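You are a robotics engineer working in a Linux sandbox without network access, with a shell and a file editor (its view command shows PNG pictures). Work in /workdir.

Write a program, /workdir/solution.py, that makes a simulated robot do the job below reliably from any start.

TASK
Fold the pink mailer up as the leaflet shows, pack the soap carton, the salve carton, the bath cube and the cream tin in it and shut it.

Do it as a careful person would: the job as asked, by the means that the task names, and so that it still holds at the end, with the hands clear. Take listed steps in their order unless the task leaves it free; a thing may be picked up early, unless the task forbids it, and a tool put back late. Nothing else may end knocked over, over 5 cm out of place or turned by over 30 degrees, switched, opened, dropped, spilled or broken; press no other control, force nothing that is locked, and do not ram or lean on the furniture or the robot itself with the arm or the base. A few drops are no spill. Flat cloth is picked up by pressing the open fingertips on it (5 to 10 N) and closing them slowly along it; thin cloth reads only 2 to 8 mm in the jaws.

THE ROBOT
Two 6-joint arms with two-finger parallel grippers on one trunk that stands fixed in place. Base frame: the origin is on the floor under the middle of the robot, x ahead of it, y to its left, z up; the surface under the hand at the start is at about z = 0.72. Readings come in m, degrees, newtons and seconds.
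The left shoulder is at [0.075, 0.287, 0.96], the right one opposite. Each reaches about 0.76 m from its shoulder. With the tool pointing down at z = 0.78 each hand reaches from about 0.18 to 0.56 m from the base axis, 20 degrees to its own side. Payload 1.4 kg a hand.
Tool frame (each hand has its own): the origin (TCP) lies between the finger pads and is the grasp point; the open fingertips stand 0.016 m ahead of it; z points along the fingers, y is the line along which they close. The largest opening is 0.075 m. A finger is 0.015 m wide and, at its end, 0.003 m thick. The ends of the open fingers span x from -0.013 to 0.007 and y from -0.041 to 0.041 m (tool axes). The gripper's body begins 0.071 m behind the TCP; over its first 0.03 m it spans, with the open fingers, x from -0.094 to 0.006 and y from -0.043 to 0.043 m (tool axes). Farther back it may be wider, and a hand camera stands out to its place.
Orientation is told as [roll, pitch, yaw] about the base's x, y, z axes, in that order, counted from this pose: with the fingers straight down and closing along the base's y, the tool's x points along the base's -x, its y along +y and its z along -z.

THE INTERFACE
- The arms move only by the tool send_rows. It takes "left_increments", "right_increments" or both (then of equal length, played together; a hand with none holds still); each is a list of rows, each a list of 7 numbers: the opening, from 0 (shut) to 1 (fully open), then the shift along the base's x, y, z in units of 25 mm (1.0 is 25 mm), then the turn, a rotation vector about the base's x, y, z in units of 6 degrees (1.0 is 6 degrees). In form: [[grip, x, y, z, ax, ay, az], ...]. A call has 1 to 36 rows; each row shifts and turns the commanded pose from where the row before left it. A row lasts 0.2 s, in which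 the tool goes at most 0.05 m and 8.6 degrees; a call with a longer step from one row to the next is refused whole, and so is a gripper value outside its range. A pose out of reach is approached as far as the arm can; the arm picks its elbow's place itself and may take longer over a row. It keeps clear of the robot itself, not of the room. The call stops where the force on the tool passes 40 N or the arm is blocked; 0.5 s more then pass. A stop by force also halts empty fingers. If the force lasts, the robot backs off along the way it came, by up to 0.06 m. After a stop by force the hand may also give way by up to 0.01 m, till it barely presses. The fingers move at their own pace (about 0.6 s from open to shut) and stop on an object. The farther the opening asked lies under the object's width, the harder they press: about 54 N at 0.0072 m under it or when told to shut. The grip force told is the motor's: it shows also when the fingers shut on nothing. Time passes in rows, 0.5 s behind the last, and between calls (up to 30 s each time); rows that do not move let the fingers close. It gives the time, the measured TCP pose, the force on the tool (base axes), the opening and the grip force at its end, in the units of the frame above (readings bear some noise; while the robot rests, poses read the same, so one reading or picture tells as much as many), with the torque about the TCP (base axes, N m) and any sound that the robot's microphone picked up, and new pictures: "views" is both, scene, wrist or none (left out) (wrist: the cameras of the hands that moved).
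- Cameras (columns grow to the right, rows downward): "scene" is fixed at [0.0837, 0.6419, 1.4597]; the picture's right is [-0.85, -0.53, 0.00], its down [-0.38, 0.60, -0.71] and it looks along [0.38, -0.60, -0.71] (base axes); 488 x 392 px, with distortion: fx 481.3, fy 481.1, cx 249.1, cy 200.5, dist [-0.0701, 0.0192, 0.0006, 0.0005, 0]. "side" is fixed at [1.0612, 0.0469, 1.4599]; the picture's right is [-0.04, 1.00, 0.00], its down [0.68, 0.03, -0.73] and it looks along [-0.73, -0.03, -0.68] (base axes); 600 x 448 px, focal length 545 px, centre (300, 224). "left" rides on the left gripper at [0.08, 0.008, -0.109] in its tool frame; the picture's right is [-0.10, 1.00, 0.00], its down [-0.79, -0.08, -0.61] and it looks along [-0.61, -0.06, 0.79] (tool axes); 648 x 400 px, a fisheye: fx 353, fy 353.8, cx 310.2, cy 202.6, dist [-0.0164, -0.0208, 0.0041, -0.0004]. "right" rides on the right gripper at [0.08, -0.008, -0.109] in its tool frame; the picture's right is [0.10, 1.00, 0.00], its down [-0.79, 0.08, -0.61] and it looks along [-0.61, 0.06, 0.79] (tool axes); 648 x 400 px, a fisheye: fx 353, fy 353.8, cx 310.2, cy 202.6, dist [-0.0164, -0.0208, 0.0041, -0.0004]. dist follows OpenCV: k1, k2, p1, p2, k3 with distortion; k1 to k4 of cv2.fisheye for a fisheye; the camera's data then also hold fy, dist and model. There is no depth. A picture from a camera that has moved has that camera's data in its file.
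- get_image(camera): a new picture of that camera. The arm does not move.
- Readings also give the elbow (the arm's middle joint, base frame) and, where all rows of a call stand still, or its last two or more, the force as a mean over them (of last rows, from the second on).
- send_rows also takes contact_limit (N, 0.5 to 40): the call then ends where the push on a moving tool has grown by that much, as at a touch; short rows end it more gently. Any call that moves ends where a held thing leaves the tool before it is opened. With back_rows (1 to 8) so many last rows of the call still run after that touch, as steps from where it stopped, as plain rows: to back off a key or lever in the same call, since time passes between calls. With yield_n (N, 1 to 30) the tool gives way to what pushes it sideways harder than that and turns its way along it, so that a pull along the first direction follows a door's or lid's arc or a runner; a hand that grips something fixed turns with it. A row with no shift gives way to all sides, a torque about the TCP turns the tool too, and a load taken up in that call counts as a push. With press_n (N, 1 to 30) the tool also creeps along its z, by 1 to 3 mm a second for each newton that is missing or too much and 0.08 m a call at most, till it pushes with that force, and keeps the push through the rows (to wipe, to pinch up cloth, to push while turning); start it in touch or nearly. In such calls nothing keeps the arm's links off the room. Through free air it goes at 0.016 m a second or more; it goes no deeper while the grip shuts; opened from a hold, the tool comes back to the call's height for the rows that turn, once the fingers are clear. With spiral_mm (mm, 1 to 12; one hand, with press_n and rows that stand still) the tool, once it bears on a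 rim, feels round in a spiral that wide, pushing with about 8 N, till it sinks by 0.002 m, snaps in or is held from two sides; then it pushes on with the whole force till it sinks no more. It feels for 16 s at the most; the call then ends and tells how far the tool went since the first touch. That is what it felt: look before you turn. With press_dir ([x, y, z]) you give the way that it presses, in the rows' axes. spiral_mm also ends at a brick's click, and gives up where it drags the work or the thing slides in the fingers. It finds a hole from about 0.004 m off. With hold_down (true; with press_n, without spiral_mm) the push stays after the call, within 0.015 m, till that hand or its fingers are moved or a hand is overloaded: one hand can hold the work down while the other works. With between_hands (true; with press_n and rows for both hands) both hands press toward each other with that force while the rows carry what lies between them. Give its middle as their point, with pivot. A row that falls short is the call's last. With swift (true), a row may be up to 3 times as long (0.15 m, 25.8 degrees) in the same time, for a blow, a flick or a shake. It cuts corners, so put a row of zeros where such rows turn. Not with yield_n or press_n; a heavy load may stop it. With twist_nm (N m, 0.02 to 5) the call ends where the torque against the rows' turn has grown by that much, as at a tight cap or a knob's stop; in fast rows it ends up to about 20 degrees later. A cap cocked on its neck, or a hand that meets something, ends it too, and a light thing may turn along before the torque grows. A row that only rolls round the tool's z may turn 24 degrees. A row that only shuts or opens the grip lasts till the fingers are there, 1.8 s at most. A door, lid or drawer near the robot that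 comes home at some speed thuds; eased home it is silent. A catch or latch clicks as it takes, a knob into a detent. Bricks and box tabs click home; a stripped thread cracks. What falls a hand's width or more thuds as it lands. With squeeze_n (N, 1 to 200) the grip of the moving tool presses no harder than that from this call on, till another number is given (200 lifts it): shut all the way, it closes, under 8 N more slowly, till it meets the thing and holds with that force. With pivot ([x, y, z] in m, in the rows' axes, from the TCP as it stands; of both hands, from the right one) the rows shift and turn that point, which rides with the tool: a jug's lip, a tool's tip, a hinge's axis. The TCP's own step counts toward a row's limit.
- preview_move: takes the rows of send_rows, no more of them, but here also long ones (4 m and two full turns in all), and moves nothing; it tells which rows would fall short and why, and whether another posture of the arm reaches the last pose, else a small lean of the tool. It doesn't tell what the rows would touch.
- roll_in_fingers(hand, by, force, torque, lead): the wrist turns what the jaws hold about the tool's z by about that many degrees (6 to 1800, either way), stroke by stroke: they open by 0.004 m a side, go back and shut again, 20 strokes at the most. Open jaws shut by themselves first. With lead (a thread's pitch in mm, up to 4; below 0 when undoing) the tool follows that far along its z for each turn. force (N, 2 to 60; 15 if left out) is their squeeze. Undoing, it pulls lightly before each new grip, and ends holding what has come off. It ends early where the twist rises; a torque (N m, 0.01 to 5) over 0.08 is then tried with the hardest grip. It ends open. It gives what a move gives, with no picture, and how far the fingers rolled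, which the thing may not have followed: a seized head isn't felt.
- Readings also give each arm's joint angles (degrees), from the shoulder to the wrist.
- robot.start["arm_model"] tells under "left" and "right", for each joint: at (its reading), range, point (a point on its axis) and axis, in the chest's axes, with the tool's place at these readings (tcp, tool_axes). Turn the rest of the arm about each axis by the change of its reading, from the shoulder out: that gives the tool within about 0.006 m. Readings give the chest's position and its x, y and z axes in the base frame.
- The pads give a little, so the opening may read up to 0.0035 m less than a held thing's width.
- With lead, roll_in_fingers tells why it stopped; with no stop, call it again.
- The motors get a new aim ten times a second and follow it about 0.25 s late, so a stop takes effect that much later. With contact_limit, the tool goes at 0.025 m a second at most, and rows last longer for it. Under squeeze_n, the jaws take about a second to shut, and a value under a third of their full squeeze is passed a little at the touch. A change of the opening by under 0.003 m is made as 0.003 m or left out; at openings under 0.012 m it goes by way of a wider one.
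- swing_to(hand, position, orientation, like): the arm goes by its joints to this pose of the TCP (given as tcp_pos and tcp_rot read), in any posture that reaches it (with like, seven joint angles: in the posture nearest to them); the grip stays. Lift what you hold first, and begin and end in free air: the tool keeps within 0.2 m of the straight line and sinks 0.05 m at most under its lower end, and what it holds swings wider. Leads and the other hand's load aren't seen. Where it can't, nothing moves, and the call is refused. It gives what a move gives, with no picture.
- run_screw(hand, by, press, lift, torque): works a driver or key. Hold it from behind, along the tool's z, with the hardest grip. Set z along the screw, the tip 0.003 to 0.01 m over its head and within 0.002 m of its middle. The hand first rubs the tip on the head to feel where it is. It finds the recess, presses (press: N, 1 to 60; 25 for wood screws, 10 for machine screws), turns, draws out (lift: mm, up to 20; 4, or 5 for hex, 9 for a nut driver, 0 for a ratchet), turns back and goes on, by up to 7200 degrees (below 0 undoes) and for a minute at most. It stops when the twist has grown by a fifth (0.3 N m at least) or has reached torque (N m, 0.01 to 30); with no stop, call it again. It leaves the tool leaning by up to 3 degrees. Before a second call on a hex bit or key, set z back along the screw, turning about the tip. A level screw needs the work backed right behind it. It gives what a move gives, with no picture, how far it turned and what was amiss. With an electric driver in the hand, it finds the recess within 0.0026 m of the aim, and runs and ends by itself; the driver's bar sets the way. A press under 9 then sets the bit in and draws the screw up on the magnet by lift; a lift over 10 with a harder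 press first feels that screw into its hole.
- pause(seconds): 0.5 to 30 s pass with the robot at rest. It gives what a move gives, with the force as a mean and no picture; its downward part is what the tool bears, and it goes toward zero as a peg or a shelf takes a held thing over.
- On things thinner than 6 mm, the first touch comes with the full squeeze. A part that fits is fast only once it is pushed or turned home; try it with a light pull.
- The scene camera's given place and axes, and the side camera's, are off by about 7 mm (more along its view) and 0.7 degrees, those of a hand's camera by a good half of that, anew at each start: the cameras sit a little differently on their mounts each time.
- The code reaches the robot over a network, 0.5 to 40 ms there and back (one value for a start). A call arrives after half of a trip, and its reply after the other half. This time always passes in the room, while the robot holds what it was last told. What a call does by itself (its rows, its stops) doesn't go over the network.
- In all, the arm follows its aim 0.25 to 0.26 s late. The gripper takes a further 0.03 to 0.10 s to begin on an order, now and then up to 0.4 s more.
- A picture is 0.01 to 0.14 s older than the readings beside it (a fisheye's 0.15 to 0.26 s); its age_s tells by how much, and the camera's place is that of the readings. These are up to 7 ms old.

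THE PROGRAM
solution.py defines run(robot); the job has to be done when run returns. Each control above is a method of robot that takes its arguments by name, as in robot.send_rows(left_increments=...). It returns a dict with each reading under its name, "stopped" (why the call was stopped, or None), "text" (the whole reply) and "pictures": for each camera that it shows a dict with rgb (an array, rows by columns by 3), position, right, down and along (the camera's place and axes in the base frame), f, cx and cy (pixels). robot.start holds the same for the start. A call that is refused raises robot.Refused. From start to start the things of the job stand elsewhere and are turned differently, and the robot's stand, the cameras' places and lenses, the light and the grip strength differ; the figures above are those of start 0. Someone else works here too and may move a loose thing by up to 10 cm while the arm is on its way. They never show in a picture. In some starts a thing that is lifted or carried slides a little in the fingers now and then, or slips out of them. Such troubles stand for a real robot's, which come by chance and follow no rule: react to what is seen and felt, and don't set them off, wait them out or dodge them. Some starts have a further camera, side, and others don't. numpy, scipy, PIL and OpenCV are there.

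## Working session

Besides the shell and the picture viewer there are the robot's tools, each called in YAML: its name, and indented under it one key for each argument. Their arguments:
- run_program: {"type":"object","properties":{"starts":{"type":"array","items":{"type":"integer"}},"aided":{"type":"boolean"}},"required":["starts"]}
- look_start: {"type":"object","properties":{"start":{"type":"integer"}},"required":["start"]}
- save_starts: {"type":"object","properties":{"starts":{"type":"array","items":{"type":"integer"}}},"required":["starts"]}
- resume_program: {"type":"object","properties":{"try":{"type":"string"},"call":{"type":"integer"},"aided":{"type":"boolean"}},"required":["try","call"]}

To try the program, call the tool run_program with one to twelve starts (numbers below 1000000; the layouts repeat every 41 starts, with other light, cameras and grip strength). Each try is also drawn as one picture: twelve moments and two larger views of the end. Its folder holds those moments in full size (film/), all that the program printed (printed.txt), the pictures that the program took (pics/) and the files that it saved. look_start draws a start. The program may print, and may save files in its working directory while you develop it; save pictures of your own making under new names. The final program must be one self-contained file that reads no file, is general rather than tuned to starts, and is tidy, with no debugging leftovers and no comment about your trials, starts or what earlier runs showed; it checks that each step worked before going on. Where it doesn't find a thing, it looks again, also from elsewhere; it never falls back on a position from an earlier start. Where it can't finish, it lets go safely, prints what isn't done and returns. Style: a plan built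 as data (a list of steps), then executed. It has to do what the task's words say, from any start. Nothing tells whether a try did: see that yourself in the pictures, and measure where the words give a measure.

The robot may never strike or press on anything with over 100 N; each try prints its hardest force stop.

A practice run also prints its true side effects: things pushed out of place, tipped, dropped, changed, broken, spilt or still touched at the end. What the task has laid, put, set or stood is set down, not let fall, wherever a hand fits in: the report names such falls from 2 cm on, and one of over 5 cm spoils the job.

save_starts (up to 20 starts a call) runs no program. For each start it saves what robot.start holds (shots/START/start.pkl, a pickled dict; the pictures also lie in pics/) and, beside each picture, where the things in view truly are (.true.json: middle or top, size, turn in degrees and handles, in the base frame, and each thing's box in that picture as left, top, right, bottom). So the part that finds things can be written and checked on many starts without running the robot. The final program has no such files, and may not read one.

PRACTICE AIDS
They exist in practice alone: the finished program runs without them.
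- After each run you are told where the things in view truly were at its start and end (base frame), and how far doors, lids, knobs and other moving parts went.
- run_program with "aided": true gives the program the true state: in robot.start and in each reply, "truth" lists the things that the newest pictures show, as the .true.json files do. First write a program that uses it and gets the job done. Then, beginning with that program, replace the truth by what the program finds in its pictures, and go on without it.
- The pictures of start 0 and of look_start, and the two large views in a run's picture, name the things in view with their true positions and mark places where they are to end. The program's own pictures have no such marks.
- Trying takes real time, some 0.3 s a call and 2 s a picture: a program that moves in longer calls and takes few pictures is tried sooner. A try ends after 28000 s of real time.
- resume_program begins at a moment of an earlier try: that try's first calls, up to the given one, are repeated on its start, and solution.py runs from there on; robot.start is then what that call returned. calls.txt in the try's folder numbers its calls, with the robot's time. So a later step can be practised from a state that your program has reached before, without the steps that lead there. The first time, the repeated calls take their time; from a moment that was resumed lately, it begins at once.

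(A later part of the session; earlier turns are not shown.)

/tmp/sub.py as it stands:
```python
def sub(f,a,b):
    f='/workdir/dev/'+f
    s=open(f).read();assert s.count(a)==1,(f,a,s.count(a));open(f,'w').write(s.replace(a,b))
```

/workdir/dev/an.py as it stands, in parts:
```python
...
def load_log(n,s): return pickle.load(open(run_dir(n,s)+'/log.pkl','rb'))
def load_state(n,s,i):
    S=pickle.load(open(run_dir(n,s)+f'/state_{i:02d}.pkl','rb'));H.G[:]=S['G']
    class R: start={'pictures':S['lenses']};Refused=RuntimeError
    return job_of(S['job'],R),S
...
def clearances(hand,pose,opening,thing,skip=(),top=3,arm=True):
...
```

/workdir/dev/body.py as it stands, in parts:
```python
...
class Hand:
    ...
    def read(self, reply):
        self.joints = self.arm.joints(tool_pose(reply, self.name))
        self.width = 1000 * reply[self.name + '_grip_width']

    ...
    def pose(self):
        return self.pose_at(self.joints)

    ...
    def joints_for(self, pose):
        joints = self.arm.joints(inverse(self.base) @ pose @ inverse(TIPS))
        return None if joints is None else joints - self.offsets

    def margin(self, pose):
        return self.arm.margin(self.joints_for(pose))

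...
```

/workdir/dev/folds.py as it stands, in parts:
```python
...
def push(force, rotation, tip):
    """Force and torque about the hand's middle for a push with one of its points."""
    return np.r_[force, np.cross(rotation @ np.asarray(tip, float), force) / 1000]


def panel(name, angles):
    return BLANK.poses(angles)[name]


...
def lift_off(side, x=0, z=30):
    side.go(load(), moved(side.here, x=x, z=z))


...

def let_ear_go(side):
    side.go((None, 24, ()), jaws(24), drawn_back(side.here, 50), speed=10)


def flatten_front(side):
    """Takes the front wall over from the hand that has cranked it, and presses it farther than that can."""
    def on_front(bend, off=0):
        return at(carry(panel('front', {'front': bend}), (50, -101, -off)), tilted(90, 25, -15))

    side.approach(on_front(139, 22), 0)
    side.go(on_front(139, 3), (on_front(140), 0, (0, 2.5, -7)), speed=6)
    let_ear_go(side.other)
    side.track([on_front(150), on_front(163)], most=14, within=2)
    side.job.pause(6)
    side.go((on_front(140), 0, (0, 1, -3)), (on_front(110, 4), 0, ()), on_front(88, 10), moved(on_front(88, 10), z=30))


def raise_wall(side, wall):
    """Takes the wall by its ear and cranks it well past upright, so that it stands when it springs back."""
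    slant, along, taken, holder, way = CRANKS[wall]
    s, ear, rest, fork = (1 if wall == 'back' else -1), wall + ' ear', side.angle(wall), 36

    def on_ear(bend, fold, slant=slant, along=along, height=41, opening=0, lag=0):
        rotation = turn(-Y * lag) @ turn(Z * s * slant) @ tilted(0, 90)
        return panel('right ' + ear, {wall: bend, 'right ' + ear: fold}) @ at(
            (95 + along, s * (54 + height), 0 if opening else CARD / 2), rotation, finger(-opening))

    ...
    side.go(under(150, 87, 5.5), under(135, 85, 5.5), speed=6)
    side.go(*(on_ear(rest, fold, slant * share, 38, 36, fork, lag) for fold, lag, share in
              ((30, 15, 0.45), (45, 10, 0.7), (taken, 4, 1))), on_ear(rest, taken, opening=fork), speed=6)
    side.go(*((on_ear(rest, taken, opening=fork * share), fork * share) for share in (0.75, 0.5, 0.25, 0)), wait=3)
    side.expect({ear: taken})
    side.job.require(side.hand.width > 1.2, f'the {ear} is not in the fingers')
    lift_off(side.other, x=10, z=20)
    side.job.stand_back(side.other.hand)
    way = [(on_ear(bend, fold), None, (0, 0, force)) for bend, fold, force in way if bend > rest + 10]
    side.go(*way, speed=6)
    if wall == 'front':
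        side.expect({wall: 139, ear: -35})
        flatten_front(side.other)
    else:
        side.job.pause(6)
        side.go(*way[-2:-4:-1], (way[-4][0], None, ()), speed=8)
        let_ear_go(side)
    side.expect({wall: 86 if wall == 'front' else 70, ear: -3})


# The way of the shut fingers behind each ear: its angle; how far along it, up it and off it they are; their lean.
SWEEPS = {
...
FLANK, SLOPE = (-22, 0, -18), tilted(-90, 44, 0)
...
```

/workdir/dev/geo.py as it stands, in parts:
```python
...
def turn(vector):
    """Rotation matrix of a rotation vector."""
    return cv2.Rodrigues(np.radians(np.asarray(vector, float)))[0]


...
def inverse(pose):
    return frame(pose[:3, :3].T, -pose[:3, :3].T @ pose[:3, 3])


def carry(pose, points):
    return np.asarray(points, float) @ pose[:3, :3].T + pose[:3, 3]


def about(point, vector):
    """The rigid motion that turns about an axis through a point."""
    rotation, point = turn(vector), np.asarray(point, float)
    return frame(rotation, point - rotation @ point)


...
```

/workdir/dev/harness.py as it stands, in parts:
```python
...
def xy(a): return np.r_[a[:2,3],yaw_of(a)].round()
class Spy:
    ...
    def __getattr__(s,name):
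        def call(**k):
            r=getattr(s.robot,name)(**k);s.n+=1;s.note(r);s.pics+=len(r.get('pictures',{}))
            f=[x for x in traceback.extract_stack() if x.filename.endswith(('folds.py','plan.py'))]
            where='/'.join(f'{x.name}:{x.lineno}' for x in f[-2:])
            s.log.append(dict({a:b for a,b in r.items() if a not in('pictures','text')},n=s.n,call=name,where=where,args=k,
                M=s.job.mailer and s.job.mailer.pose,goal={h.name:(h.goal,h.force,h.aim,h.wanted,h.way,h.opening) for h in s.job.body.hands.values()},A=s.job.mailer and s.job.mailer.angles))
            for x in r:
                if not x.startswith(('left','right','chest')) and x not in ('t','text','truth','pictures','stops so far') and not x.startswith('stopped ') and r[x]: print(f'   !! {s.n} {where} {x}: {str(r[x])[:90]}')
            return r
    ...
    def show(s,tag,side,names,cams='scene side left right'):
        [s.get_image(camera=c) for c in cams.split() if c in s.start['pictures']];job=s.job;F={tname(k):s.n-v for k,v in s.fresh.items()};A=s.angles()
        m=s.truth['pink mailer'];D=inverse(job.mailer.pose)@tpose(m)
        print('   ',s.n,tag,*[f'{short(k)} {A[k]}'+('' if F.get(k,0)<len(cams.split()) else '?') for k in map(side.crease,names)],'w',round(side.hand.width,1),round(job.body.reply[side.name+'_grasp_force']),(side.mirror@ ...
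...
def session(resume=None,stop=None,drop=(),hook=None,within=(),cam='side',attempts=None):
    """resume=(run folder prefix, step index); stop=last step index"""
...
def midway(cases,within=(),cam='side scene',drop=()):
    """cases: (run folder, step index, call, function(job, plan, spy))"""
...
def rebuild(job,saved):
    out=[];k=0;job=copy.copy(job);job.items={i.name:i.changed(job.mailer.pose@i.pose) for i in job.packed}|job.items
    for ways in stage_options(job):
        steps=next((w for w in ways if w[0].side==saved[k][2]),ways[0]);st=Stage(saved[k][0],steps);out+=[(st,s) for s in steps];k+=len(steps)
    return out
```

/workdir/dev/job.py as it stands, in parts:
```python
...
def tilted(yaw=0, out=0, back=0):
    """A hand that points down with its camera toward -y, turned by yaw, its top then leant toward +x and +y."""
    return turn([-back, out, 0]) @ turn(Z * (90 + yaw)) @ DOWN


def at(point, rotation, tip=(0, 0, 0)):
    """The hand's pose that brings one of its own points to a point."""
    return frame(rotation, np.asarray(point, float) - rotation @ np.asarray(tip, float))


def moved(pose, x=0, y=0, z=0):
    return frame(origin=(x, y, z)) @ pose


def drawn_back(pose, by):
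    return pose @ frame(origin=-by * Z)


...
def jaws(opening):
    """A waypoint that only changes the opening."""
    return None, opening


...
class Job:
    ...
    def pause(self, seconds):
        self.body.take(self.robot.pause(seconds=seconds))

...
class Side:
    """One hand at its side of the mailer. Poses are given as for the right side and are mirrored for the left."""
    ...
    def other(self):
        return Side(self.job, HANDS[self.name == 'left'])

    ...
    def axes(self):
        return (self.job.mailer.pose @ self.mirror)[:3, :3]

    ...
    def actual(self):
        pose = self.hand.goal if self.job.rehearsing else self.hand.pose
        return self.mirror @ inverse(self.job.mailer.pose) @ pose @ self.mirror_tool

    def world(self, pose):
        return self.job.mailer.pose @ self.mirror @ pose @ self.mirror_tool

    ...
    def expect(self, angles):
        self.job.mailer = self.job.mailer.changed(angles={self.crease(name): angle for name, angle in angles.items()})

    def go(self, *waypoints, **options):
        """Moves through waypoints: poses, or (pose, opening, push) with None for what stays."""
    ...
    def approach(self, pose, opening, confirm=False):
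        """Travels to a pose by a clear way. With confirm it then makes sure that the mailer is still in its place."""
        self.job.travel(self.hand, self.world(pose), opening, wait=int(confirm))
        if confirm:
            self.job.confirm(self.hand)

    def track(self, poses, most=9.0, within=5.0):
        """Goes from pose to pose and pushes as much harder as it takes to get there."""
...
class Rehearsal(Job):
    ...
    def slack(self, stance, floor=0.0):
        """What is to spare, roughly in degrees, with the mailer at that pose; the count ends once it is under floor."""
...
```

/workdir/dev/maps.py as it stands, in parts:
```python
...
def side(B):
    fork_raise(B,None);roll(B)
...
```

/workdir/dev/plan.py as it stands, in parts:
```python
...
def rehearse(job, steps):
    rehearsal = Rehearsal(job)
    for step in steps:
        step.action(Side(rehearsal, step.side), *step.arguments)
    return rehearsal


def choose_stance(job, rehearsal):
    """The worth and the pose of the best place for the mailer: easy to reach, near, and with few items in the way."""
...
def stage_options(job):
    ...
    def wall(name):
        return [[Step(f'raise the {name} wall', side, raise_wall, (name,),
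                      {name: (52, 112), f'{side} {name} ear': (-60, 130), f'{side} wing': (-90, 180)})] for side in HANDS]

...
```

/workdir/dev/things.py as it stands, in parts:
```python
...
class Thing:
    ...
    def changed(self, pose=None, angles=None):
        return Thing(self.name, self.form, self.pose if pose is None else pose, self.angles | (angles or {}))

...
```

```bash
cd /workdir/dev; cat > /tmp/t.py <<'E'
exec(open('/tmp/sub.py').read())
s=open('folds.py').read()
a=s.index('def let_ear_go(');b=s.index('def raise_wall')
s=s[:a]+'''def on_front(bend, off=0):
    """The hand's pose with its shut fingers on the front wall's outer face."""
    return at(carry(panel('front', {'front': bend}), (50, -101, -off)), tilted(90, 25, -15))


def flatten_front(side):
    """Presses the front wall farther down than it can be cranked, so that it stands nearly upright afterwards."""
    side.track([on_front(150), on_front(163)], most=14, within=2)
    side.job.pause(6)
    side.go((on_front(140), 0, (0, 1, -3)), (on_front(110, 4), 0, ()), on_front(88, 10), moved(on_front(88, 10), z=30))


'''+s[b:]
a=s.index("    way = [(on_ear(bend, fold), None");b=s.index("# The way of the shut fingers")
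s=s[:a]+'''    crank = [(on_ear(bend, fold), None, (0, 0, force)) for bend, fold, force in way if bend > rest + 10]
    side.go(*crank, speed=6)
    if wall == 'back':
        side.job.pause(6)
        side.go(*crank[-2:-4:-1], (crank[-4][0], None, ()), speed=8)
        side.go(jaws(24), jaws(24), drawn_back(side.here, 50), speed=10)
    else:
        side.expect({wall: 139, ear: -35})
        side.other.approach(on_front(139, 22), 0)
        side.other.go(on_front(139, 3), (on_front(140), 0, (0, 2.5, -7)), speed=6)
        side.go((None, 24, ()), jaws(24), on_ear(137, -34, along=64, height=42), speed=10)
        flatten_front(side.other)
    side.expect({wall: 70 if wall == 'back' else 88, ear: -3})


'''+s[b:]
open('folds.py','w').write(s)
E
python3 - < /tmp/t.py; cat > /tmp/t.py <<'E'
from an import *
for s in (29,20):
    job,S=load_state(123,s,1);plan=rebuild(job,S['plan']);st,step=plan[1]
    r=rehearse(job,[step]);w,p=choose_stance(job,r)
    m=sorted((round(float(h.margin(p@l)),1),h.name[0],l[:3,3].round().tolist()) for i,(h,l,o) in enumerate(r.poses))[:4]
    print(round(w,1),xy(p),round(r.slack(p),1),m,S['n'])
E
python3 - < /tmp/t.py; cat > /workdir/solution.py <<'E'
import sys; sys.path.insert(0,'/workdir/dev')
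from harness import *
def run(robot):
    session(attempts=2,stop=6,within=dict(press_tabs=36,gather=36,roll_in=36,flatten_front=36),cam='side scene')(robot)
E
```

```text
8.7 [ 392. -105.  -68.] 10.7 [(10.7, 'r', [114.0, -30.0, 38.0]), (10.8, 'r', [148.0, -48.0, 56.0]), (19.0, 'r', [93.0, -95.0, 30.0]), (19.3, 'r', [99.0, -90.0, 41.0])] 154
8.6 [ 382.   93. -115.] 11.0 [(11.0, 'l', [-114.0, -30.0, 38.0]), (11.1, 'l', [-148.0, -48.0, 56.0]), (20.8, 'l', [-93.0, -95.0, 30.0]), (20.9, 'l', [-99.0, -90.0, 41.0])] 127
```

run_program:
  starts: [29,20]
  aided: true

```text
start 29: the program ran to its end; ended at 711 s after 386 calls; force stops 0; side effects: none; picture: runs/130_start29/film.png
truly, at the start (base frame, m): pink mailer middle [0.349, -0.056, 0.721], turned -68.0 degrees; soap carton middle [0.29, 0.313, 0.73], turned -77.0 degrees; pink mailer inside top [0.353, -0.054, 0.723], turned -68.0 degrees; salve carton middle [0.293, -0.323, 0.73], turned -99.0 degrees; bath cube middle [0.397, 0.344, 0.731], turned -79.0 degrees; cream tin middle [0.41, -0.317, 0.729], turned -100.0 degrees; pink mailer left wall top middle [0.289, 0.092, 0.721], turned to 0.0 degrees (shut 90.0, open 0.0); pink mailer left inner wall middle [0.277, 0.122, 0.721], turned to 0.0 degrees (shut 90.0, open 0.0); pink mailer left outer wall middle [0.301, 0.062, 0.721], turned to -0.0 degrees (shut 90.0, open 0.0); pink mailer right front ear middle [0.319, -0.196, 0.721], turned to -0.0 degrees (shut 90.0, open 0.0); pink mailer right outer wall middle [0.398, -0.174, 0.721], turned to -0.0 degrees (shut 90.0, open 0.0); pink mailer right wall top middle [0.41, -0.204, 0.721], turned to 0.0 degrees (shut 90.0, open 0.0); pink mailer left back ear middle [0.38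, 0.085, 0.721], turned to 0.0 degrees (shut 90.0, open 0.0); pink mailer right inner wall middle [0.422, -0.233, 0.721], turned to 0.0 degrees (shut 90.0, open 0.0); pink mailer left front ear middle [0.229, 0.023, 0.721], turned to -0.0 degrees (shut 90.0, open 0.0); pink mailer front wall middle [0.273, -0.087, 0.721], turned to 0.0 degrees (shut 90.0, open 0.0)
truly, at the end (base frame, m): pink mailer middle [0.399, -0.019, 0.721], turned -91.0 degrees; soap carton middle [0.296, 0.402, 0.73], turned -47.0 degrees; pink mailer inside top [0.403, -0.02, 0.723], turned -91.0 degrees; salve carton middle [0.293, -0.323, 0.73], turned -99.0 degrees; bath cube middle [0.397, 0.344, 0.731], turned -79.0 degrees; cream tin middle [0.416, -0.388, 0.729], turned -100.0 degrees; pink mailer right lid wing middle [0.449, -0.129, 0.833], turned to 0.0 degrees (shut 90.0, open 0.0); pink mailer left lid wing middle [0.455, 0.087, 0.833], turned to 0.0 degrees (shut 90.0, open 0.0); pink mailer right wall top middle [0.397, -0.115, 0.779], turned to 92.9 degrees (shut 90.0, open 0.0); pink mailer left inner wall middle [0.404, 0.171, 0.729], turned to 13.5 degrees (shut 90.0, open 0.0); pink mailer right outer wall middle [0.397, -0.118, 0.751], turned to 89.5 degrees (shut 90.0, open 0.0); pink mailer left back ear middle [0.432, 0.079, 0.749], turned to 78.7 degrees (shut 90.0, open 0.0); pink mailer left wall top middle [0.403, 0.14, 0.722], turned to -0.4 degrees (shut 90.0, open 0.0); pink mailer right inner wall middle [0.397, -0.111, 0.751], turned to 86.4 degrees (shut 90.0, open 0.0); pink mailer left front ear middle [0.37, 0.08, 0.75], turned to 80.1 degrees (shut 90.0, open 0.0); pink mailer right front ear middle [0.366, -0.114, 0.75], turned to 89.5 degrees (shut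 90.0, open 0.0)
truly, parts that move: pink mailer left wall top turns from 90 (shut) to 0 (open) degrees: 0 at the start, -0.4 to 0.3 on the way, -0.4 at the end; pink mailer left inner wall turns from 90 (shut) to 0 (open) degrees: 0 at the start, 0 to 38 on the way, 13.5 at the end; pink mailer left outer wall turns from 90 (shut) to 0 (open) degrees: -0 at the start, -0.1 to 0.5 on the way, 0.5 at the end; pink mailer right front ear turns from 90 (shut) to 0 (open) degrees: -0 at the start, -34.3 to 159.4 on the way, 89.5 at the end; pink mailer right outer wall turns from 90 (shut) to 0 (open) degrees: -0 at the start, -0.2 to 91.3 on the way, 89.5 at the end; pink mailer right wall top turns from 90 (shut) to 0 (open) degrees: 0 at the start, -0.4 to 105.1 on the way, 92.9 at the end; pink mailer left back ear turns from 90 (shut) to 0 (open) degrees: 0 at the start, -28.4 to 156 on the way, 78.7 at the end; pink mailer right inner wall turns from 90 (shut) to 0 (open) degrees: 0 at the start, 0 to 111.5 on the way, 86.4 at the end
end [7] call 386 t 710 real 1379 cpu 78 pics 183

start 20: the program ran to its end; ended at 892 s after 553 calls; force stops 0; side effects: none; picture: runs/130_start20/film.png
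truly, at the start (base frame, m): pink mailer middle [0.375, 0.002, 0.721], turned -124.0 degrees; soap carton middle [0.381, 0.292, 0.73], turned -94.0 degrees; pink mailer inside top [0.378, 0.0, 0.723], turned -124.0 degrees; salve carton middle [0.369, -0.259, 0.73], turned -100.0 degrees; bath cube middle [0.443, 0.348, 0.731], turned -85.0 degrees; cream tin middle [0.485, -0.312, 0.729], turned -59.0 degrees; pink mailer left front ear middle [0.373, 0.146, 0.721], turned to -0.0 degrees (shut 90.0, open 0.0); pink mailer front wall middle [0.306, 0.048, 0.721], turned to 0.0 degrees (shut 90.0, open 0.0); pink mailer left outer wall middle [0.446, 0.108, 0.721], turned to -0.0 degrees (shut 90.0, open 0.0); pink mailer left wall top middle [0.463, 0.135, 0.721], turned to 0.0 degrees (shut 90.0, open 0.0); pink mailer right outer wall middle [0.305, -0.104, 0.721], turned to -0.0 degrees (shut 90.0, open 0.0); pink mailer right wall top middle [0.287, -0.131, 0.721], turned to 0.0 degrees (shut 90.0, open 0.0); pink mailer right inner wall middle [0.269, -0.158, 0.721], turned to 0.0 degrees (shut 90.0, open 0.0); pink mailer right back ear middle [0.377, -0.142, 0.721], turned to 0.0 degrees (shut 90.0, open 0.0); pink mailer left inner wall middle [0.481, 0.162, 0.721], turned to 0.0 degrees (shut 90.0, open 0.0); pink mailer right front ear middle [0.241, -0.052, 0.721], turned to -0.0 degrees (shut 90.0, open 0.0)
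truly, at the end (base frame, m): pink mailer middle [0.419, -0.009, 0.721], turned -91.0 degrees; soap carton middle [0.363, 0.404, 0.73], turned -94.0 degrees; pink mailer inside top [0.423, -0.009, 0.723], turned -91.0 degrees; salve carton middle [0.344, -0.37, 0.73], turned -99.0 degrees; bath cube middle [0.482, 0.374, 0.731], turned -86.0 degrees; cream tin middle [0.518, -0.312, 0.729], turned -60.0 degrees; pink mailer right lid wing middle [0.504, -0.119, 0.828], turned to 0.1 degrees (shut 90.0, open 0.0); pink mailer right wall top middle [0.416, -0.143, 0.77], turned to 50.1 degrees (shut 90.0, open 0.0); pink mailer right inner wall middle [0.417, -0.115, 0.78], turned to 64.1 degrees (shut 90.0, open 0.0); pink mailer right back ear middle [0.457, -0.108, 0.755], turned to 81.2 degrees (shut 90.0, open 0.0); pink mailer right outer wall middle [0.417, -0.125, 0.744], turned to 50.6 degrees (shut 90.0, open 0.0); pink mailer left front ear middle [0.38, 0.095, 0.755], turned to 70.7 degrees (shut 90.0, open 0.0); pink mailer right front ear middle [0.377, -0.106, 0.755], turned to 83.3 degrees (shut 90.0, open 0.0); pink mailer left inner wall middle [0.423, 0.182, 0.729], turned to 13.4 degrees (shut 90.0, open 0.0); pink mailer left wall top middle [0.422, 0.151, 0.722], turned to -0.4 degrees (shut 90.0, open 0.0); pink mailer left lid wing middle [0.508, 0.098, 0.828], turned to 0.0 degrees (shut 90.0, open 0.0)
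truly, parts that move: pink mailer left front ear turns from 90 (shut) to 0 (open) degrees: -0 at the start, -34.9 to 159.2 on the way, 70.7 at the end; pink mailer front wall turns from 90 (shut) to 0 (open) degrees: 0 at the start, -0.2 to 141.2 on the way, 72.7 at the end; pink mailer left outer wall turns from 90 (shut) to 0 (open) degrees: -0 at the start, -0.1 to 1.7 on the way, 0.7 at the end; pink mailer left wall top turns from 90 (shut) to 0 (open) degrees: 0 at the start, -0.4 to 0.5 on the way, -0.4 at the end; pink mailer right outer wall turns from 90 (shut) to 0 (open) degrees: -0 at the start, -0 to 90.4 on the way, 50.6 at the end; pink mailer right wall top turns from 90 (shut) to 0 (open) degrees: 0 at the start, -0.6 to 89.3 on the way, 50.1 at the end; pink mailer right inner wall turns from 90 (shut) to 0 (open) degrees: 0 at the start, 0 to 116.1 on the way, 64.1 at the end; pink mailer right back ear turns from 90 (shut) to 0 (open) degrees: 0 at the start, -28.9 to 156.6 on the way, 81.2 at the end
fold the right side wall: the tabs do not click
fold the right side wall: the tabs do not click
STOPPED could not fold the right side wall
end [6] call 553 t 892 real 1776 cpu 96 pics 271
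```

```bash
cd /workdir/runs; for s in 29 20; do grep -n "flatten\|gather\|roll_in\|press_tabs\|^\[" 130_start$s/out.txt | cut -c1-170 | head -34; done
```

```text
4:[0] call 53 t 86 real 148: raise the back wall (left)
14:[1] call 121 t 243 real 422: raise the front wall (right)
24:    185 flatten_front:68 2/2 l [58.9 -7.  22.2] w 0.0 N 39 BOX [ 5. 22. -5.] RFear -10 LFear -6 front 138 back 73
25:    188 flatten_front:68 1/1 l [58.5 -8.4 22.1] w 0.0 N 39
26:    191 flatten_front:68 1/1 l [ 57.3 -11.2  22.2] w 0.0 N 38 RFear -8 LFear -3 front 135
27:    194 flatten_front:68 2/2 l [ 51.6 -11.3  18.1] w 0.0 N 38 BOX [ 9. 27. -5.] front 132
28:    197 flatten_front:68 1/1 l [ 50.9 -13.    8.2] w 0.0 N 39 BOX [13. 37. -7.] front 88 back 72
29:    200 flatten_front:68 1/1 l [ 52.6 -11.2   7.8] w 0.0 N 39 BOX [12. 40. -8.] front 86
30:    204 flatten_front:70 4/4 l [ 49.9 -68.5  78.1] w 0.0 N 38 front 82
32:[2] call 213 t 392 real 698: fold the left ears in (left)
40:[3] call 256 t 480 real 876: fold the right ears in (right)
43:[4] call 274 t 523 real 966: lift the end of the left side (left)
46:[5] call 289 t 552 real 1023: lift the end of the right side (right)
49:[6] call 304 t 582 real 1083: fold the right side wall (right)
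53:    336 gather:220 12/12 l [72.8 -0.1 48.6] w 26.3 BOX [-1. -1.  0.] Linner 14 RFear 87 Router 78 Rtop 68 LBear 79 Rinner 17 LFear 82 back 92 RBear 89
54:    339 gather:220 4/4 l [72.1  0.3 51.4] w 33.3 front 78 back 87
55:    342 roll_in:280 7/7 r [85.8 28.2 51.7] w 34.4 N 4 RFear 102 Router 90 Rtop 70 Rinner 36 front 80
56:    345 roll_in:283 6/6 r [99.6 25.3 59.8] w 34.2 RFear 86 Router 78 Rtop 74 Rinner 20
57:    348 gather:220 3/3 l [72.4  0.5 52.5] w 38.9 front 77 back 84
58:    351 roll_in:280 7/7 r [86.  27.1 51.5] w 34.4 RFear 103 Router 91 Rtop 68 Rinner 38 front 78 RBear 101
59:    354 roll_in:284 6/6 r [83.6 29.7 42.9] w 31.9 N 2 RFear 94 Router 90 Rtop 66 Rinner 67 RBear 90
60:    357 gather:220 5/5 l [73.9  0.1 47. ] w 21.4 RFear 89 Router 88 Rtop 85 Rinner 51 front 84 back 90
61:   !! 362 fold_side:355/press_tabs:306 heard: click, click
62:    362 press_tabs:306 5/5 r [98.2 21.5 12. ] w 17.1 Router 90 Rtop 82 Rinner 98
63:    365 press_tabs:307 6/6 r [98.  21.7 11.6] w 13.1 N 9 Rtop 83
64:    368 press_tabs:308 9/9 r [98.9 19.9  8.1] w 13.1 N 9 Rtop 91 Rinner 89
65:    371 press_tabs:311 4/4 r [98.3 20.3  7.7] w 17.5 Rtop 94 Rinner 87 front 85
66:    374 press_tabs:317 9/9 r [99.4 25.4 17.2] w 26.3 back 91
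67:    377 press_tabs:318 7/7 r [97.5  2.6 83.1] w 26.3
4:[0] call 59 t 106 real 180: raise the back wall (right)
14:[1] call 127 t 268 real 458: raise the front wall (left)
26:    203 flatten_front:68 2/2 r [ 60.7 -16.8  24.3] w 0.0 N 40 BOX [-0. 13.  2.] LFear -13 front 141 RFear -9 back 74
27:    206 flatten_front:68 1/1 r [ 59.1 -12.3  20. ] w 0.0 N 41 BOX [-3. 23.  5.] LFear -8 front 136 RFear -1
28:    209 flatten_front:68 1/1 r [ 58.8 -12.   20.4] w 0.0 N 40
29:    212 flatten_front:68 2/2 r [61.8 -6.9  4.7] w 0.0 N 40 BOX [-7. 48. 12.] front 83
30:    215 flatten_front:68 2/2 r [60.6 -7.3  5.8] w 0.0 N 40
31:    218 flatten_front:68 1/1 r [49.1 -9.  10.4] w 0.0 N 40
32:    222 flatten_front:70 5/5 r [ 49.9 -68.5  78.3] w 0.0 N 40
34:[2] call 230 t 431 real 740: fold the left ears in (left)
44:[3] call 285 t 536 real 948: fold the right ears in (right)
47:[4] call 303 t 578 real 1036: lift the end of the left side (left)
50:[5] call 318 t 608 real 1098: lift the end of the right side (right)
53:[6] call 333 t 638 real 1159: fold the right side wall (right)
57:    365 gather:220 12/12 l [72.6 -0.3 48.9] w 26.2 BOX [-1.  0.  0.] LFear 81 Router 80 Rtop 65 Rinner 18 RBear 89 Linner 13 RFear 88 back 91 LBear 78
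58:    368 gather:220 4/4 l [72.4  0.4 51.9] w 33.6 front 78 back 87
59:    371 roll_in:280 7/7 r [84.7 24.7 50.5] w 35.5 Router 90 Rtop 71 Rinner 40 RFear 100
60:    374 roll_in:284 6/6 r [83.2 26.9 42.1] w 30.7 front 80 Rinner 66 RFear 95
61:    377 gather:220 4/4 l [73.9 -0.4 47. ] w 21.1 front 84 Rtop 82 Rinner 55 RFear 89 back 91
62:    382 press_tabs:306 5/5 r [93.8 21.7 14. ] w 17.6 N 3 BOX [-3.  0.  0.] Rtop 70 Rinner 108 LBear 81
63:    385 press_tabs:307 6/6 r [95.3 21.8 13.9] w 14.7 N 6 Rinner 110
64:    388 press_tabs:308 9/9 r [95.2 16.8  7.3] w 15.0 N 8 Rtop 71
65:    391 gather:220 3/3 l [72.7  0.5 46.2] w 17.6 front 85
66:    394 press_tabs:311 4/4 r [94.9 17.2  7.4] w 18.2
67:    397 press_tabs:314 12/12 r [94.2 25.6 17.2] w 8.3 N 52 LFear 84 Rtop 64 Rinner 116 LBear 83
68:    400 press_tabs:306 4/4 r [93.1 22.5 14.4] w 17.3 N 2 Rtop 70 Rinner 107
69:    403 press_tabs:307 6/6 r [94.5 22.5 14.3] w 13.8 N 11 Rinner 111
70:    406 press_tabs:308 9/9 r [94.  17.9  7.8] w 13.8 N 13
71:    409 gather:220 3/3 l [71.9  0.3 46. ] w 17.3
72:    412 press_tabs:311 4/4 r [94.3 18.4  7.7] w 17.0 Rinner 108
73:    415 press_tabs:314 12/12 r [94.1 25.5 17.2] w 8.3 N 50 Rtop 64 Rinner 116
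74:    418 press_tabs:306 4/4 r [94.  21.8 14.4] w 17.9 Rtop 69 Rinner 109
75:    421 press_tabs:307 6/6 r [94.6 21.5 14.1] w 14.4 N 9
76:    424 press_tabs:308 9/9 r [94.6 16.6  7.6] w 14.4 N 9
```

```bash
cd /workdir/dev; cat > /tmp/t.py <<'E'
s=open('folds.py').read()
a=s.index('def on_front(');b=s.index('def raise_wall');s=s[:a]+s[b:]
a=s.index("    crank = [(on_ear(bend, fold), None");b=s.index("# The way of the shut fingers")
s=s[:a]+'''    way = [(on_ear(bend, fold), None, (0, 0, force)) for bend, fold, force in way if bend > rest + 10]
    side.go(*way, speed=6)
    side.job.pause(6)
    side.go(*way[-2:-4:-1], (way[-4][0], None, ()), speed=8)
    side.go(jaws(24), jaws(24), drawn_back(side.here, 50), speed=10)
    side.expect({wall: 70, ear: -3})


'''+s[b:]
open('folds.py','w').write(s)
E
python3 - < /tmp/t.py; sed -i "s/{name: (52, 112), f/{name: (52, 110), f/" plan.py; cat > /workdir/solution.py <<'E'
import sys; sys.path.insert(0,'/workdir/dev')
from harness import *
def fn(job,plan,spy):
    s=Side(job,'left');N=('front','back','front ear','back ear')
    for FL,y in (((-46,0,-44),4),((-46,0,-44),0),((-22,0,-18),0)):
        print('flank',FL,'y',y)
        def say(t):
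            spy.show(t,s,N,'side scene');r=job.body.reply;F=np.array(r['left_contact_force']);T=np.array(r['left_wrist_torque']);h=s.hand
            tau=-s.axes.T@(np.cross((h.pose@inverse(TIPS))[:3,3]-carry(h.pose,FL),F)/1000+T);F=s.axes.T@F
            print('          ',carry(s.actual,FL),'roll %.1f'%math.degrees(s.actual[2,1]),'bal %.2f'%(tau[0]+0.07*F[1]))
        s.approach(at((99,y,78),SLOPE,FL),74)
        s.go(at((99,y,60),SLOPE,FL),(None,None,push(-13*Z,SLOPE,FL)),speed=6,wait=1);say('bear')
        for o in (54,42,33,42):
            s.go((at((97,0,52+o/12),SLOPE,FL),o),speed=1,wait=3);say(f'g{o}')
        lift_off(s,x=10,z=35)
run=midway([('123_start29',6,341,fn)])
E
```

```text
(no output)
```

resume_program:
  try: "123_start29"
  call: 341
  aided: true

```text
start 29: the program ran to its end; ended at 718 s after 51 calls; force stops 0; side effects: none; picture: runs/131_start29/film.png
truly, at the start (base frame, m): pink mailer middle [0.349, -0.056, 0.721], turned -68.0 degrees; soap carton middle [0.29, 0.313, 0.73], turned -77.0 degrees; pink mailer inside top [0.353, -0.054, 0.723], turned -68.0 degrees; salve carton middle [0.293, -0.323, 0.73], turned -99.0 degrees; bath cube middle [0.397, 0.344, 0.731], turned -79.0 degrees; cream tin middle [0.41, -0.317, 0.729], turned -100.0 degrees; pink mailer left wall top middle [0.289, 0.092, 0.721], turned to 0.0 degrees (shut 90.0, open 0.0); pink mailer left inner wall middle [0.277, 0.122, 0.721], turned to 0.0 degrees (shut 90.0, open 0.0); pink mailer left outer wall middle [0.301, 0.062, 0.721], turned to -0.0 degrees (shut 90.0, open 0.0); pink mailer right front ear middle [0.319, -0.196, 0.721], turned to -0.0 degrees (shut 90.0, open 0.0); pink mailer right outer wall middle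 [0.398, -0.174, 0.721], turned to -0.0 degrees (shut 90.0, open 0.0); pink mailer right wall top middle [0.41, -0.204, 0.721], turned to 0.0 degrees (shut 90.0, open 0.0); pink mailer left back ear middle [0.38, 0.085, 0.721], turned to 0.0 degrees (shut 90.0, open 0.0); pink mailer right inner wall middle [0.422, -0.233, 0.721], turned to 0.0 degrees (shut 90.0, open 0.0); pink mailer left front ear middle [0.229, 0.023, 0.721], turned to -0.0 degrees (shut 90.0, open 0.0); pink mailer front wall middle [0.273, -0.087, 0.721], turned to 0.0 degrees (shut 90.0, open 0.0)
truly, at the end (base frame, m): pink mailer middle [0.412, -0.033, 0.721], turned -92.0 degrees; soap carton middle [0.295, 0.401, 0.73], turned -47.0 degrees; pink mailer inside top [0.416, -0.034, 0.723], turned -92.0 degrees; salve carton middle [0.293, -0.323, 0.73], turned -99.0 degrees; bath cube middle [0.397, 0.344, 0.731], turned -79.0 degrees; cream tin middle [0.411, -0.403, 0.729], turned -100.0 degrees; pink mailer right inner wall middle [0.408, -0.173, 0.789], turned to 13.5 degrees (shut 90.0, open 0.0); pink mailer right wall top middle [0.408, -0.179, 0.758], turned to 54.4 degrees (shut 90.0, open 0.0); pink mailer right outer wall middle [0.408, -0.156, 0.738], turned to 34.8 degrees (shut 90.0, open 0.0); pink mailer left front ear middle [0.379, 0.066, 0.752], turned to 80.7 degrees (shut 90.0, open 0.0); pink mailer left back ear middle [0.452, 0.064, 0.754], turned to 80.0 degrees (shut 90.0, open 0.0); pink mailer left lid wing middle [0.495, 0.072, 0.829], turned to 0.0 degrees (shut 90.0, open 0.0); pink mailer right front ear middle [0.374, -0.13, 0.752], turned to 83.0 degrees (shut 90.0, open 0.0); pink mailer right back ear middle [0.447, -0.134, 0.754], turned to 77.6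 degrees (shut 90.0, open 0.0); pink mailer left outer wall middle [0.415, 0.094, 0.722], turned to 0.1 degrees (shut 90.0, open 0.0); pink mailer lid middle [0.492, -0.036, 0.829], turned to -0.1 degrees (shut 90.0, open 0.0)
truly, parts that move: pink mailer left wall top turns from 90 (shut) to 0 (open) degrees: 0 at the start, -0.8 to 0 on the way, -0.8 at the end; pink mailer left inner wall turns from 90 (shut) to 0 (open) degrees: 0 at the start, 0 to 0 on the way, 0 at the end; pink mailer left outer wall turns from 90 (shut) to 0 (open) degrees: -0 at the start, -0 to 0.1 on the way, 0.1 at the end; pink mailer right front ear turns from 90 (shut) to 0 (open) degrees: -0 at the start, -0 to 87.9 on the way, 83 at the end; pink mailer right outer wall turns from 90 (shut) to 0 (open) degrees: -0 at the start, -0 to 42.8 on the way, 34.8 at the end; pink mailer right wall top turns from 90 (shut) to 0 (open) degrees: 0 at the start, 0 to 54.4 on the way, 54.4 at the end; pink mailer left back ear turns from 90 (shut) to 0 (open) degrees: 0 at the start, 0 to 80.6 on the way, 80 at the end; pink mailer right inner wall turns from 90 (shut) to 0 (open) degrees: 0 at the start, 0 to 13.5 on the way, 13.5 at the end
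midway 123_start29 341
flank (-46, 0, -44) y 4
    345 bear front 74.3 back 65.8 LFear 81.1 LBear 80.6 w 74.2 0 [36.3  6.6 56.6] box [-1.  0.  1.] 0
           [100.    6.5  57.3] roll 0.6 bal -0.10
    348 g54 front 80.8 back 70.7 LFear 81.2 LBear 79.7 w 53.8 0 [36.4 10.7 54.5] box [-1.  0.  1.] 0
           [100.   10.3  54.7] roll 3.2 bal 0.50
    351 g42 front 80.8 back 70.7 LFear 81.2 LBear 79.4 w 41.6 0 [36.3  9.1 53.5] box [-1.  0.  1.] 0
           [100.    8.8  53.6] roll 3.1 bal 0.47
    354 g33 front 80.8 back 89.4 LFear 81.2 LBear 78.7 w 32.2 0 [36.7  3.7 51. ] box [-1.  0.  1.] 0
           [100.3   3.6  51.8] roll 1.7 bal 0.21
    357 g42 front 77.3 back 83.7 LFear 81.4 LBear 79.3 w 41.8 0 [36.2  4.6 53.4] box [-1.  0.  1.] 0
           [99.8  4.5 54.1] roll 1.6 bal 0.21
flank (-46, 0, -44) y 0
    362 bear front 77.3 back 77.9 LFear 81.3 LBear 80.1 w 74.0 0 [37.6  0.8 55.6] box [-1.  0.  1.] 0
           [101.3   0.6  56.3] roll -0.2 bal -0.07
    365 g54 front 87.1 back 77.9 LFear 80.4 LBear 79.5 w 54.2 0 [37.6  2.3 52.9] box [-1.  0.  1.] 0
           [101.2   2.1  53.8] roll 0.4 bal 0.18
    368 g42 front 90.6 back 91.1 LFear 80.1 LBear 79.3 w 41.9 0 [37.9  3.1 51.5] box [-1.  0.  1.] 0
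           [101.5   3.   52.4] roll 0.6 bal 0.21
    371 g33 front 81.4 back 92.3 LFear 80.1 LBear 79.3 w 32.6 0 [37.6  5.2 50.6] box [-1.  0.  1.] 0
           [101.3   4.9  51.5] roll 1.4 bal 0.34
    374 g42 front 79.6 back 87.7 LFear 80.4 LBear 79.9 w 41.2 0 [37.1  5.4 52.1] box [-0.  0. -0.] 0
           [100.8   5.4  52.9] roll 1.6 bal 0.26
flank (-22, 0, -18) y 0
    379 bear front 80.8? back 77.9? LFear 80.8 LBear 80.4 w 73.3 0 [74.4  0.4 57.7] box [-0.  0. -0.] 0
           [102.7   0.5  55.6] roll 0.3 bal 0.11
    382 g54 front 89.4? back 88.3? LFear 80.9 LBear 80.2 w 53.5 0 [72.8 -0.6 54.3] box [-0.  0. -0.] 0
           [101.1  -0.5  52.4] roll 0.2 bal 0.08
    385 g42 front 92.3? back 84.8? LFear 80.7 LBear 79.8 w 42.1 0 [72.8 -1.5 52.1] box [-0.  1.  1.] 0
           [101.2  -1.9  50.3] roll -1.4 bal -0.09
    388 g33 front 92.3? back 79.0? LFear 80.7 LBear 79.9 w 33.1 0 [72.4 -3.4 51.9] box [ 1.  3. -0.] 0
           [100.7  -3.8  50. ] roll -2.2 bal -0.26
    391 g42 front 90.6? back 76.7? LFear 80.9 LBear 79.8 w 41.8 0 [71.6 -1.9 53.4] box [ 1.  2. -0.] 0
           [100.   -2.2  51.4] roll -1.6 bal 0.06
end call 392 t 718 real 81
```

```bash
cd /workdir/dev; cat > /tmp/t.py <<'E'
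from an import *
job,S=load_state(123,29,1);plan=rebuild(job,S['plan']);st,step=plan[1]
job.mailer=job.mailer.changed(st.stance);side=Side(job,'right');h=side.hand;print(h.arm.limits.T)
def on_ear(bend, fold, slant=43, along=24, height=41):
    return panel('right front ear', {'front': bend, 'right front ear': fold}) @ at((95 + along, -(54 + height), CARD / 2), turn(Z * -slant) @ tilted(0, 90))
for b,f in ((60,30),(75,15),(90,-8),(105,-25),(120,-30),(142,-36),(156,-30),(156,-42)): print(b,f,h.joints_for(side.world(on_ear(b,f))))
for f in (-30,-36,-42):
    p=on_ear(157,f);print('fold',f,clearances(h,side.world(p),2,job.mailer.changed(angles={'front':157,'right front ear':f}),skip=('right front ear',),top=2))
    for sh in ((0,0),(0,-30),(30,0),(-30,0)):
        print('  ',sh,[round(h.margin(side.world(moved(about(p[:3,3],Z*yaw)@p,*sh)))) for yaw in (-30,-20,-10,0,10,20,30)])
E
python3 - < /tmp/t.py
```

```text
[[-148.  -88.    2.  -88.    2. -118.]
 [ 173.  118.  175.   88.  178.  118.]]
60 30 [-6.4 53.9 90.2 58.  56.9 10.1]
75 15 [-8.8 60.5 83.4 65.8 54.8 24.3]
90 -8 [-12.6  56.7  94.3  57.3  51.   49.2]
105 -25 [-12.1  49.4 104.2  49.   53.5  75.2]
120 -30 [-8.7 50.9 97.1 58.  59.6 89. ]
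142 -36 [ -3.5  59.3  79.1  76.6  67.5 106.4]
156 -30 [ -2.   80.6  44.8 104.4  69.9 106.4]
156 -42 [ -0.   66.5  65.1  89.2  72.1 118.9]
fold -30 front:19[6, -1, 0, 0] Rwing:21[86, -8, -138, 19]
   (0, 0) [-8, -1, -8, -18, -90, -90, -90]
   (0, -30) [-6, 1, -2, -9, -16, -23, -35]
   (30, 0) [-5, -5, -15, -30, -90, -90, -90]
   (-30, 0) [-12, -4, -3, -12, -22, -90, -90]
fold -36 Rwing:17[86, -8, -138, 19] front:19[6, -1, 0, 0]
   (0, 0) [-16, -8, -1, -10, -18, -32, -90]
   (0, -30) [-14, -6, 0, -2, -8, -14, -18]
   (30, 0) [-13, -5, -7, -16, -28, -90, -90]
   (-30, 0) [-20, -12, -4, -5, -13, -21, -90]
fold -42 Rwing:11[60, -8, -138, 7] front:19[6, 1, 0, 0]
   (0, 0) [-24, -16, -8, -3, -9, -15, -22]
   (0, -30) [-22, -14, -6, 0, -2, -6, -9]
   (30, 0) [-20, -12, -5, -8, -15, -22, -90]
   (-30, 0) [-28, -19, -11, -4, -5, -11, -17]
```

```bash
cd /workdir/dev; cat > /tmp/t.py <<'E'
from an import *
def on_ear(bend, fold, slant=43, along=24, height=41):
    return panel('right front ear', {'front': bend, 'right front ear': fold}) @ at((95 + along, -(54 + height), CARD / 2), turn(Z * -slant) @ tilted(0, 90))
for s in (29,20,22,25,31,23,27,17):
    job,S=load_state(123,s,1);L=load_log(123,s);plan=rebuild(job,S['plan']);st,step=plan[1]
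    M=[e['M'] for e in L if e['call']=='pause' and 'raise_wall' in e['where']][1]
    job.mailer=job.mailer.changed(M);side=Side(job,step.side);h=side.hand;o=f'{s} {xy(M)} {h.margin(side.world(on_ear(142,-36))):.0f}:'
    for slant in (43,39):
      for yaws,ys in (((0,),(0,)),((0,-6,-12),(0,-12,-24)),((0,-8,-16),(0,-20,-40))):
        for bend in range(160,140,-2):
            m,arg=max((h.margin(side.world(moved(about(p[:3,3],Z*yaw)@p,y=y))),(f,yaw,y)) for f in (-26,-30,-34,-38,-42) for p in [on_ear(bend,f,slant)] for yaw in yaws for y in ys)
            if m>2: break
        o+=f' {bend}{arg}'.replace(', ',',')
      o+=' |'
    print(o)
E
python3 - < /tmp/t.py
```

```text
29 [385. -99. -66.] 11: 150(-38,0,0) 154(-30,-12,-24) 158(-30,-16,-40) | 154(-38,0,0) 158(-30,-12,-24) 160(-34,-8,-40) |
20 [ 380.   98. -115.] 12: 150(-38,0,0) 154(-30,-12,-24) 160(-30,-16,-40) | 154(-38,0,0) 158(-30,-12,-24) 160(-34,-8,-40) |
22 [ 367.   66. -123.] 11: 152(-38,0,0) 156(-38,0,-24) 160(-30,-16,-40) | 154(-38,0,0) 158(-38,0,-24) 160(-38,0,-40) |
25 [369. -88. -64.] 10: 152(-38,0,0) 156(-30,-12,-24) 160(-30,-16,-40) | 156(-38,0,0) 160(-30,-12,-24) 160(-26,-16,-40) |
31 [ 382.   91. -115.] 10: 150(-38,0,0) 154(-30,-12,-24) 158(-30,-16,-40) | 152(-38,0,0) 156(-30,-12,-24) 158(-26,-16,-40) |
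23 [ 375.   41. -117.] 12: 150(-38,0,0) 154(-30,-12,-24) 160(-30,-16,-40) | 152(-38,0,0) 158(-30,-12,-24) 160(-34,-8,-40) |
27 [ 402.  119. -114.] 12: 150(-38,0,0) 154(-38,0,-24) 160(-30,-16,-40) | 154(-38,0,0) 158(-38,0,-24) 160(-38,0,-40) |
17 [ 372.   75. -118.] 12: 154(-38,0,0) 158(-30,-12,-24) 160(-30,-16,-40) | 158(-38,0,0) 160(-30,-12,-24) 160(-26,-16,-40) |
```

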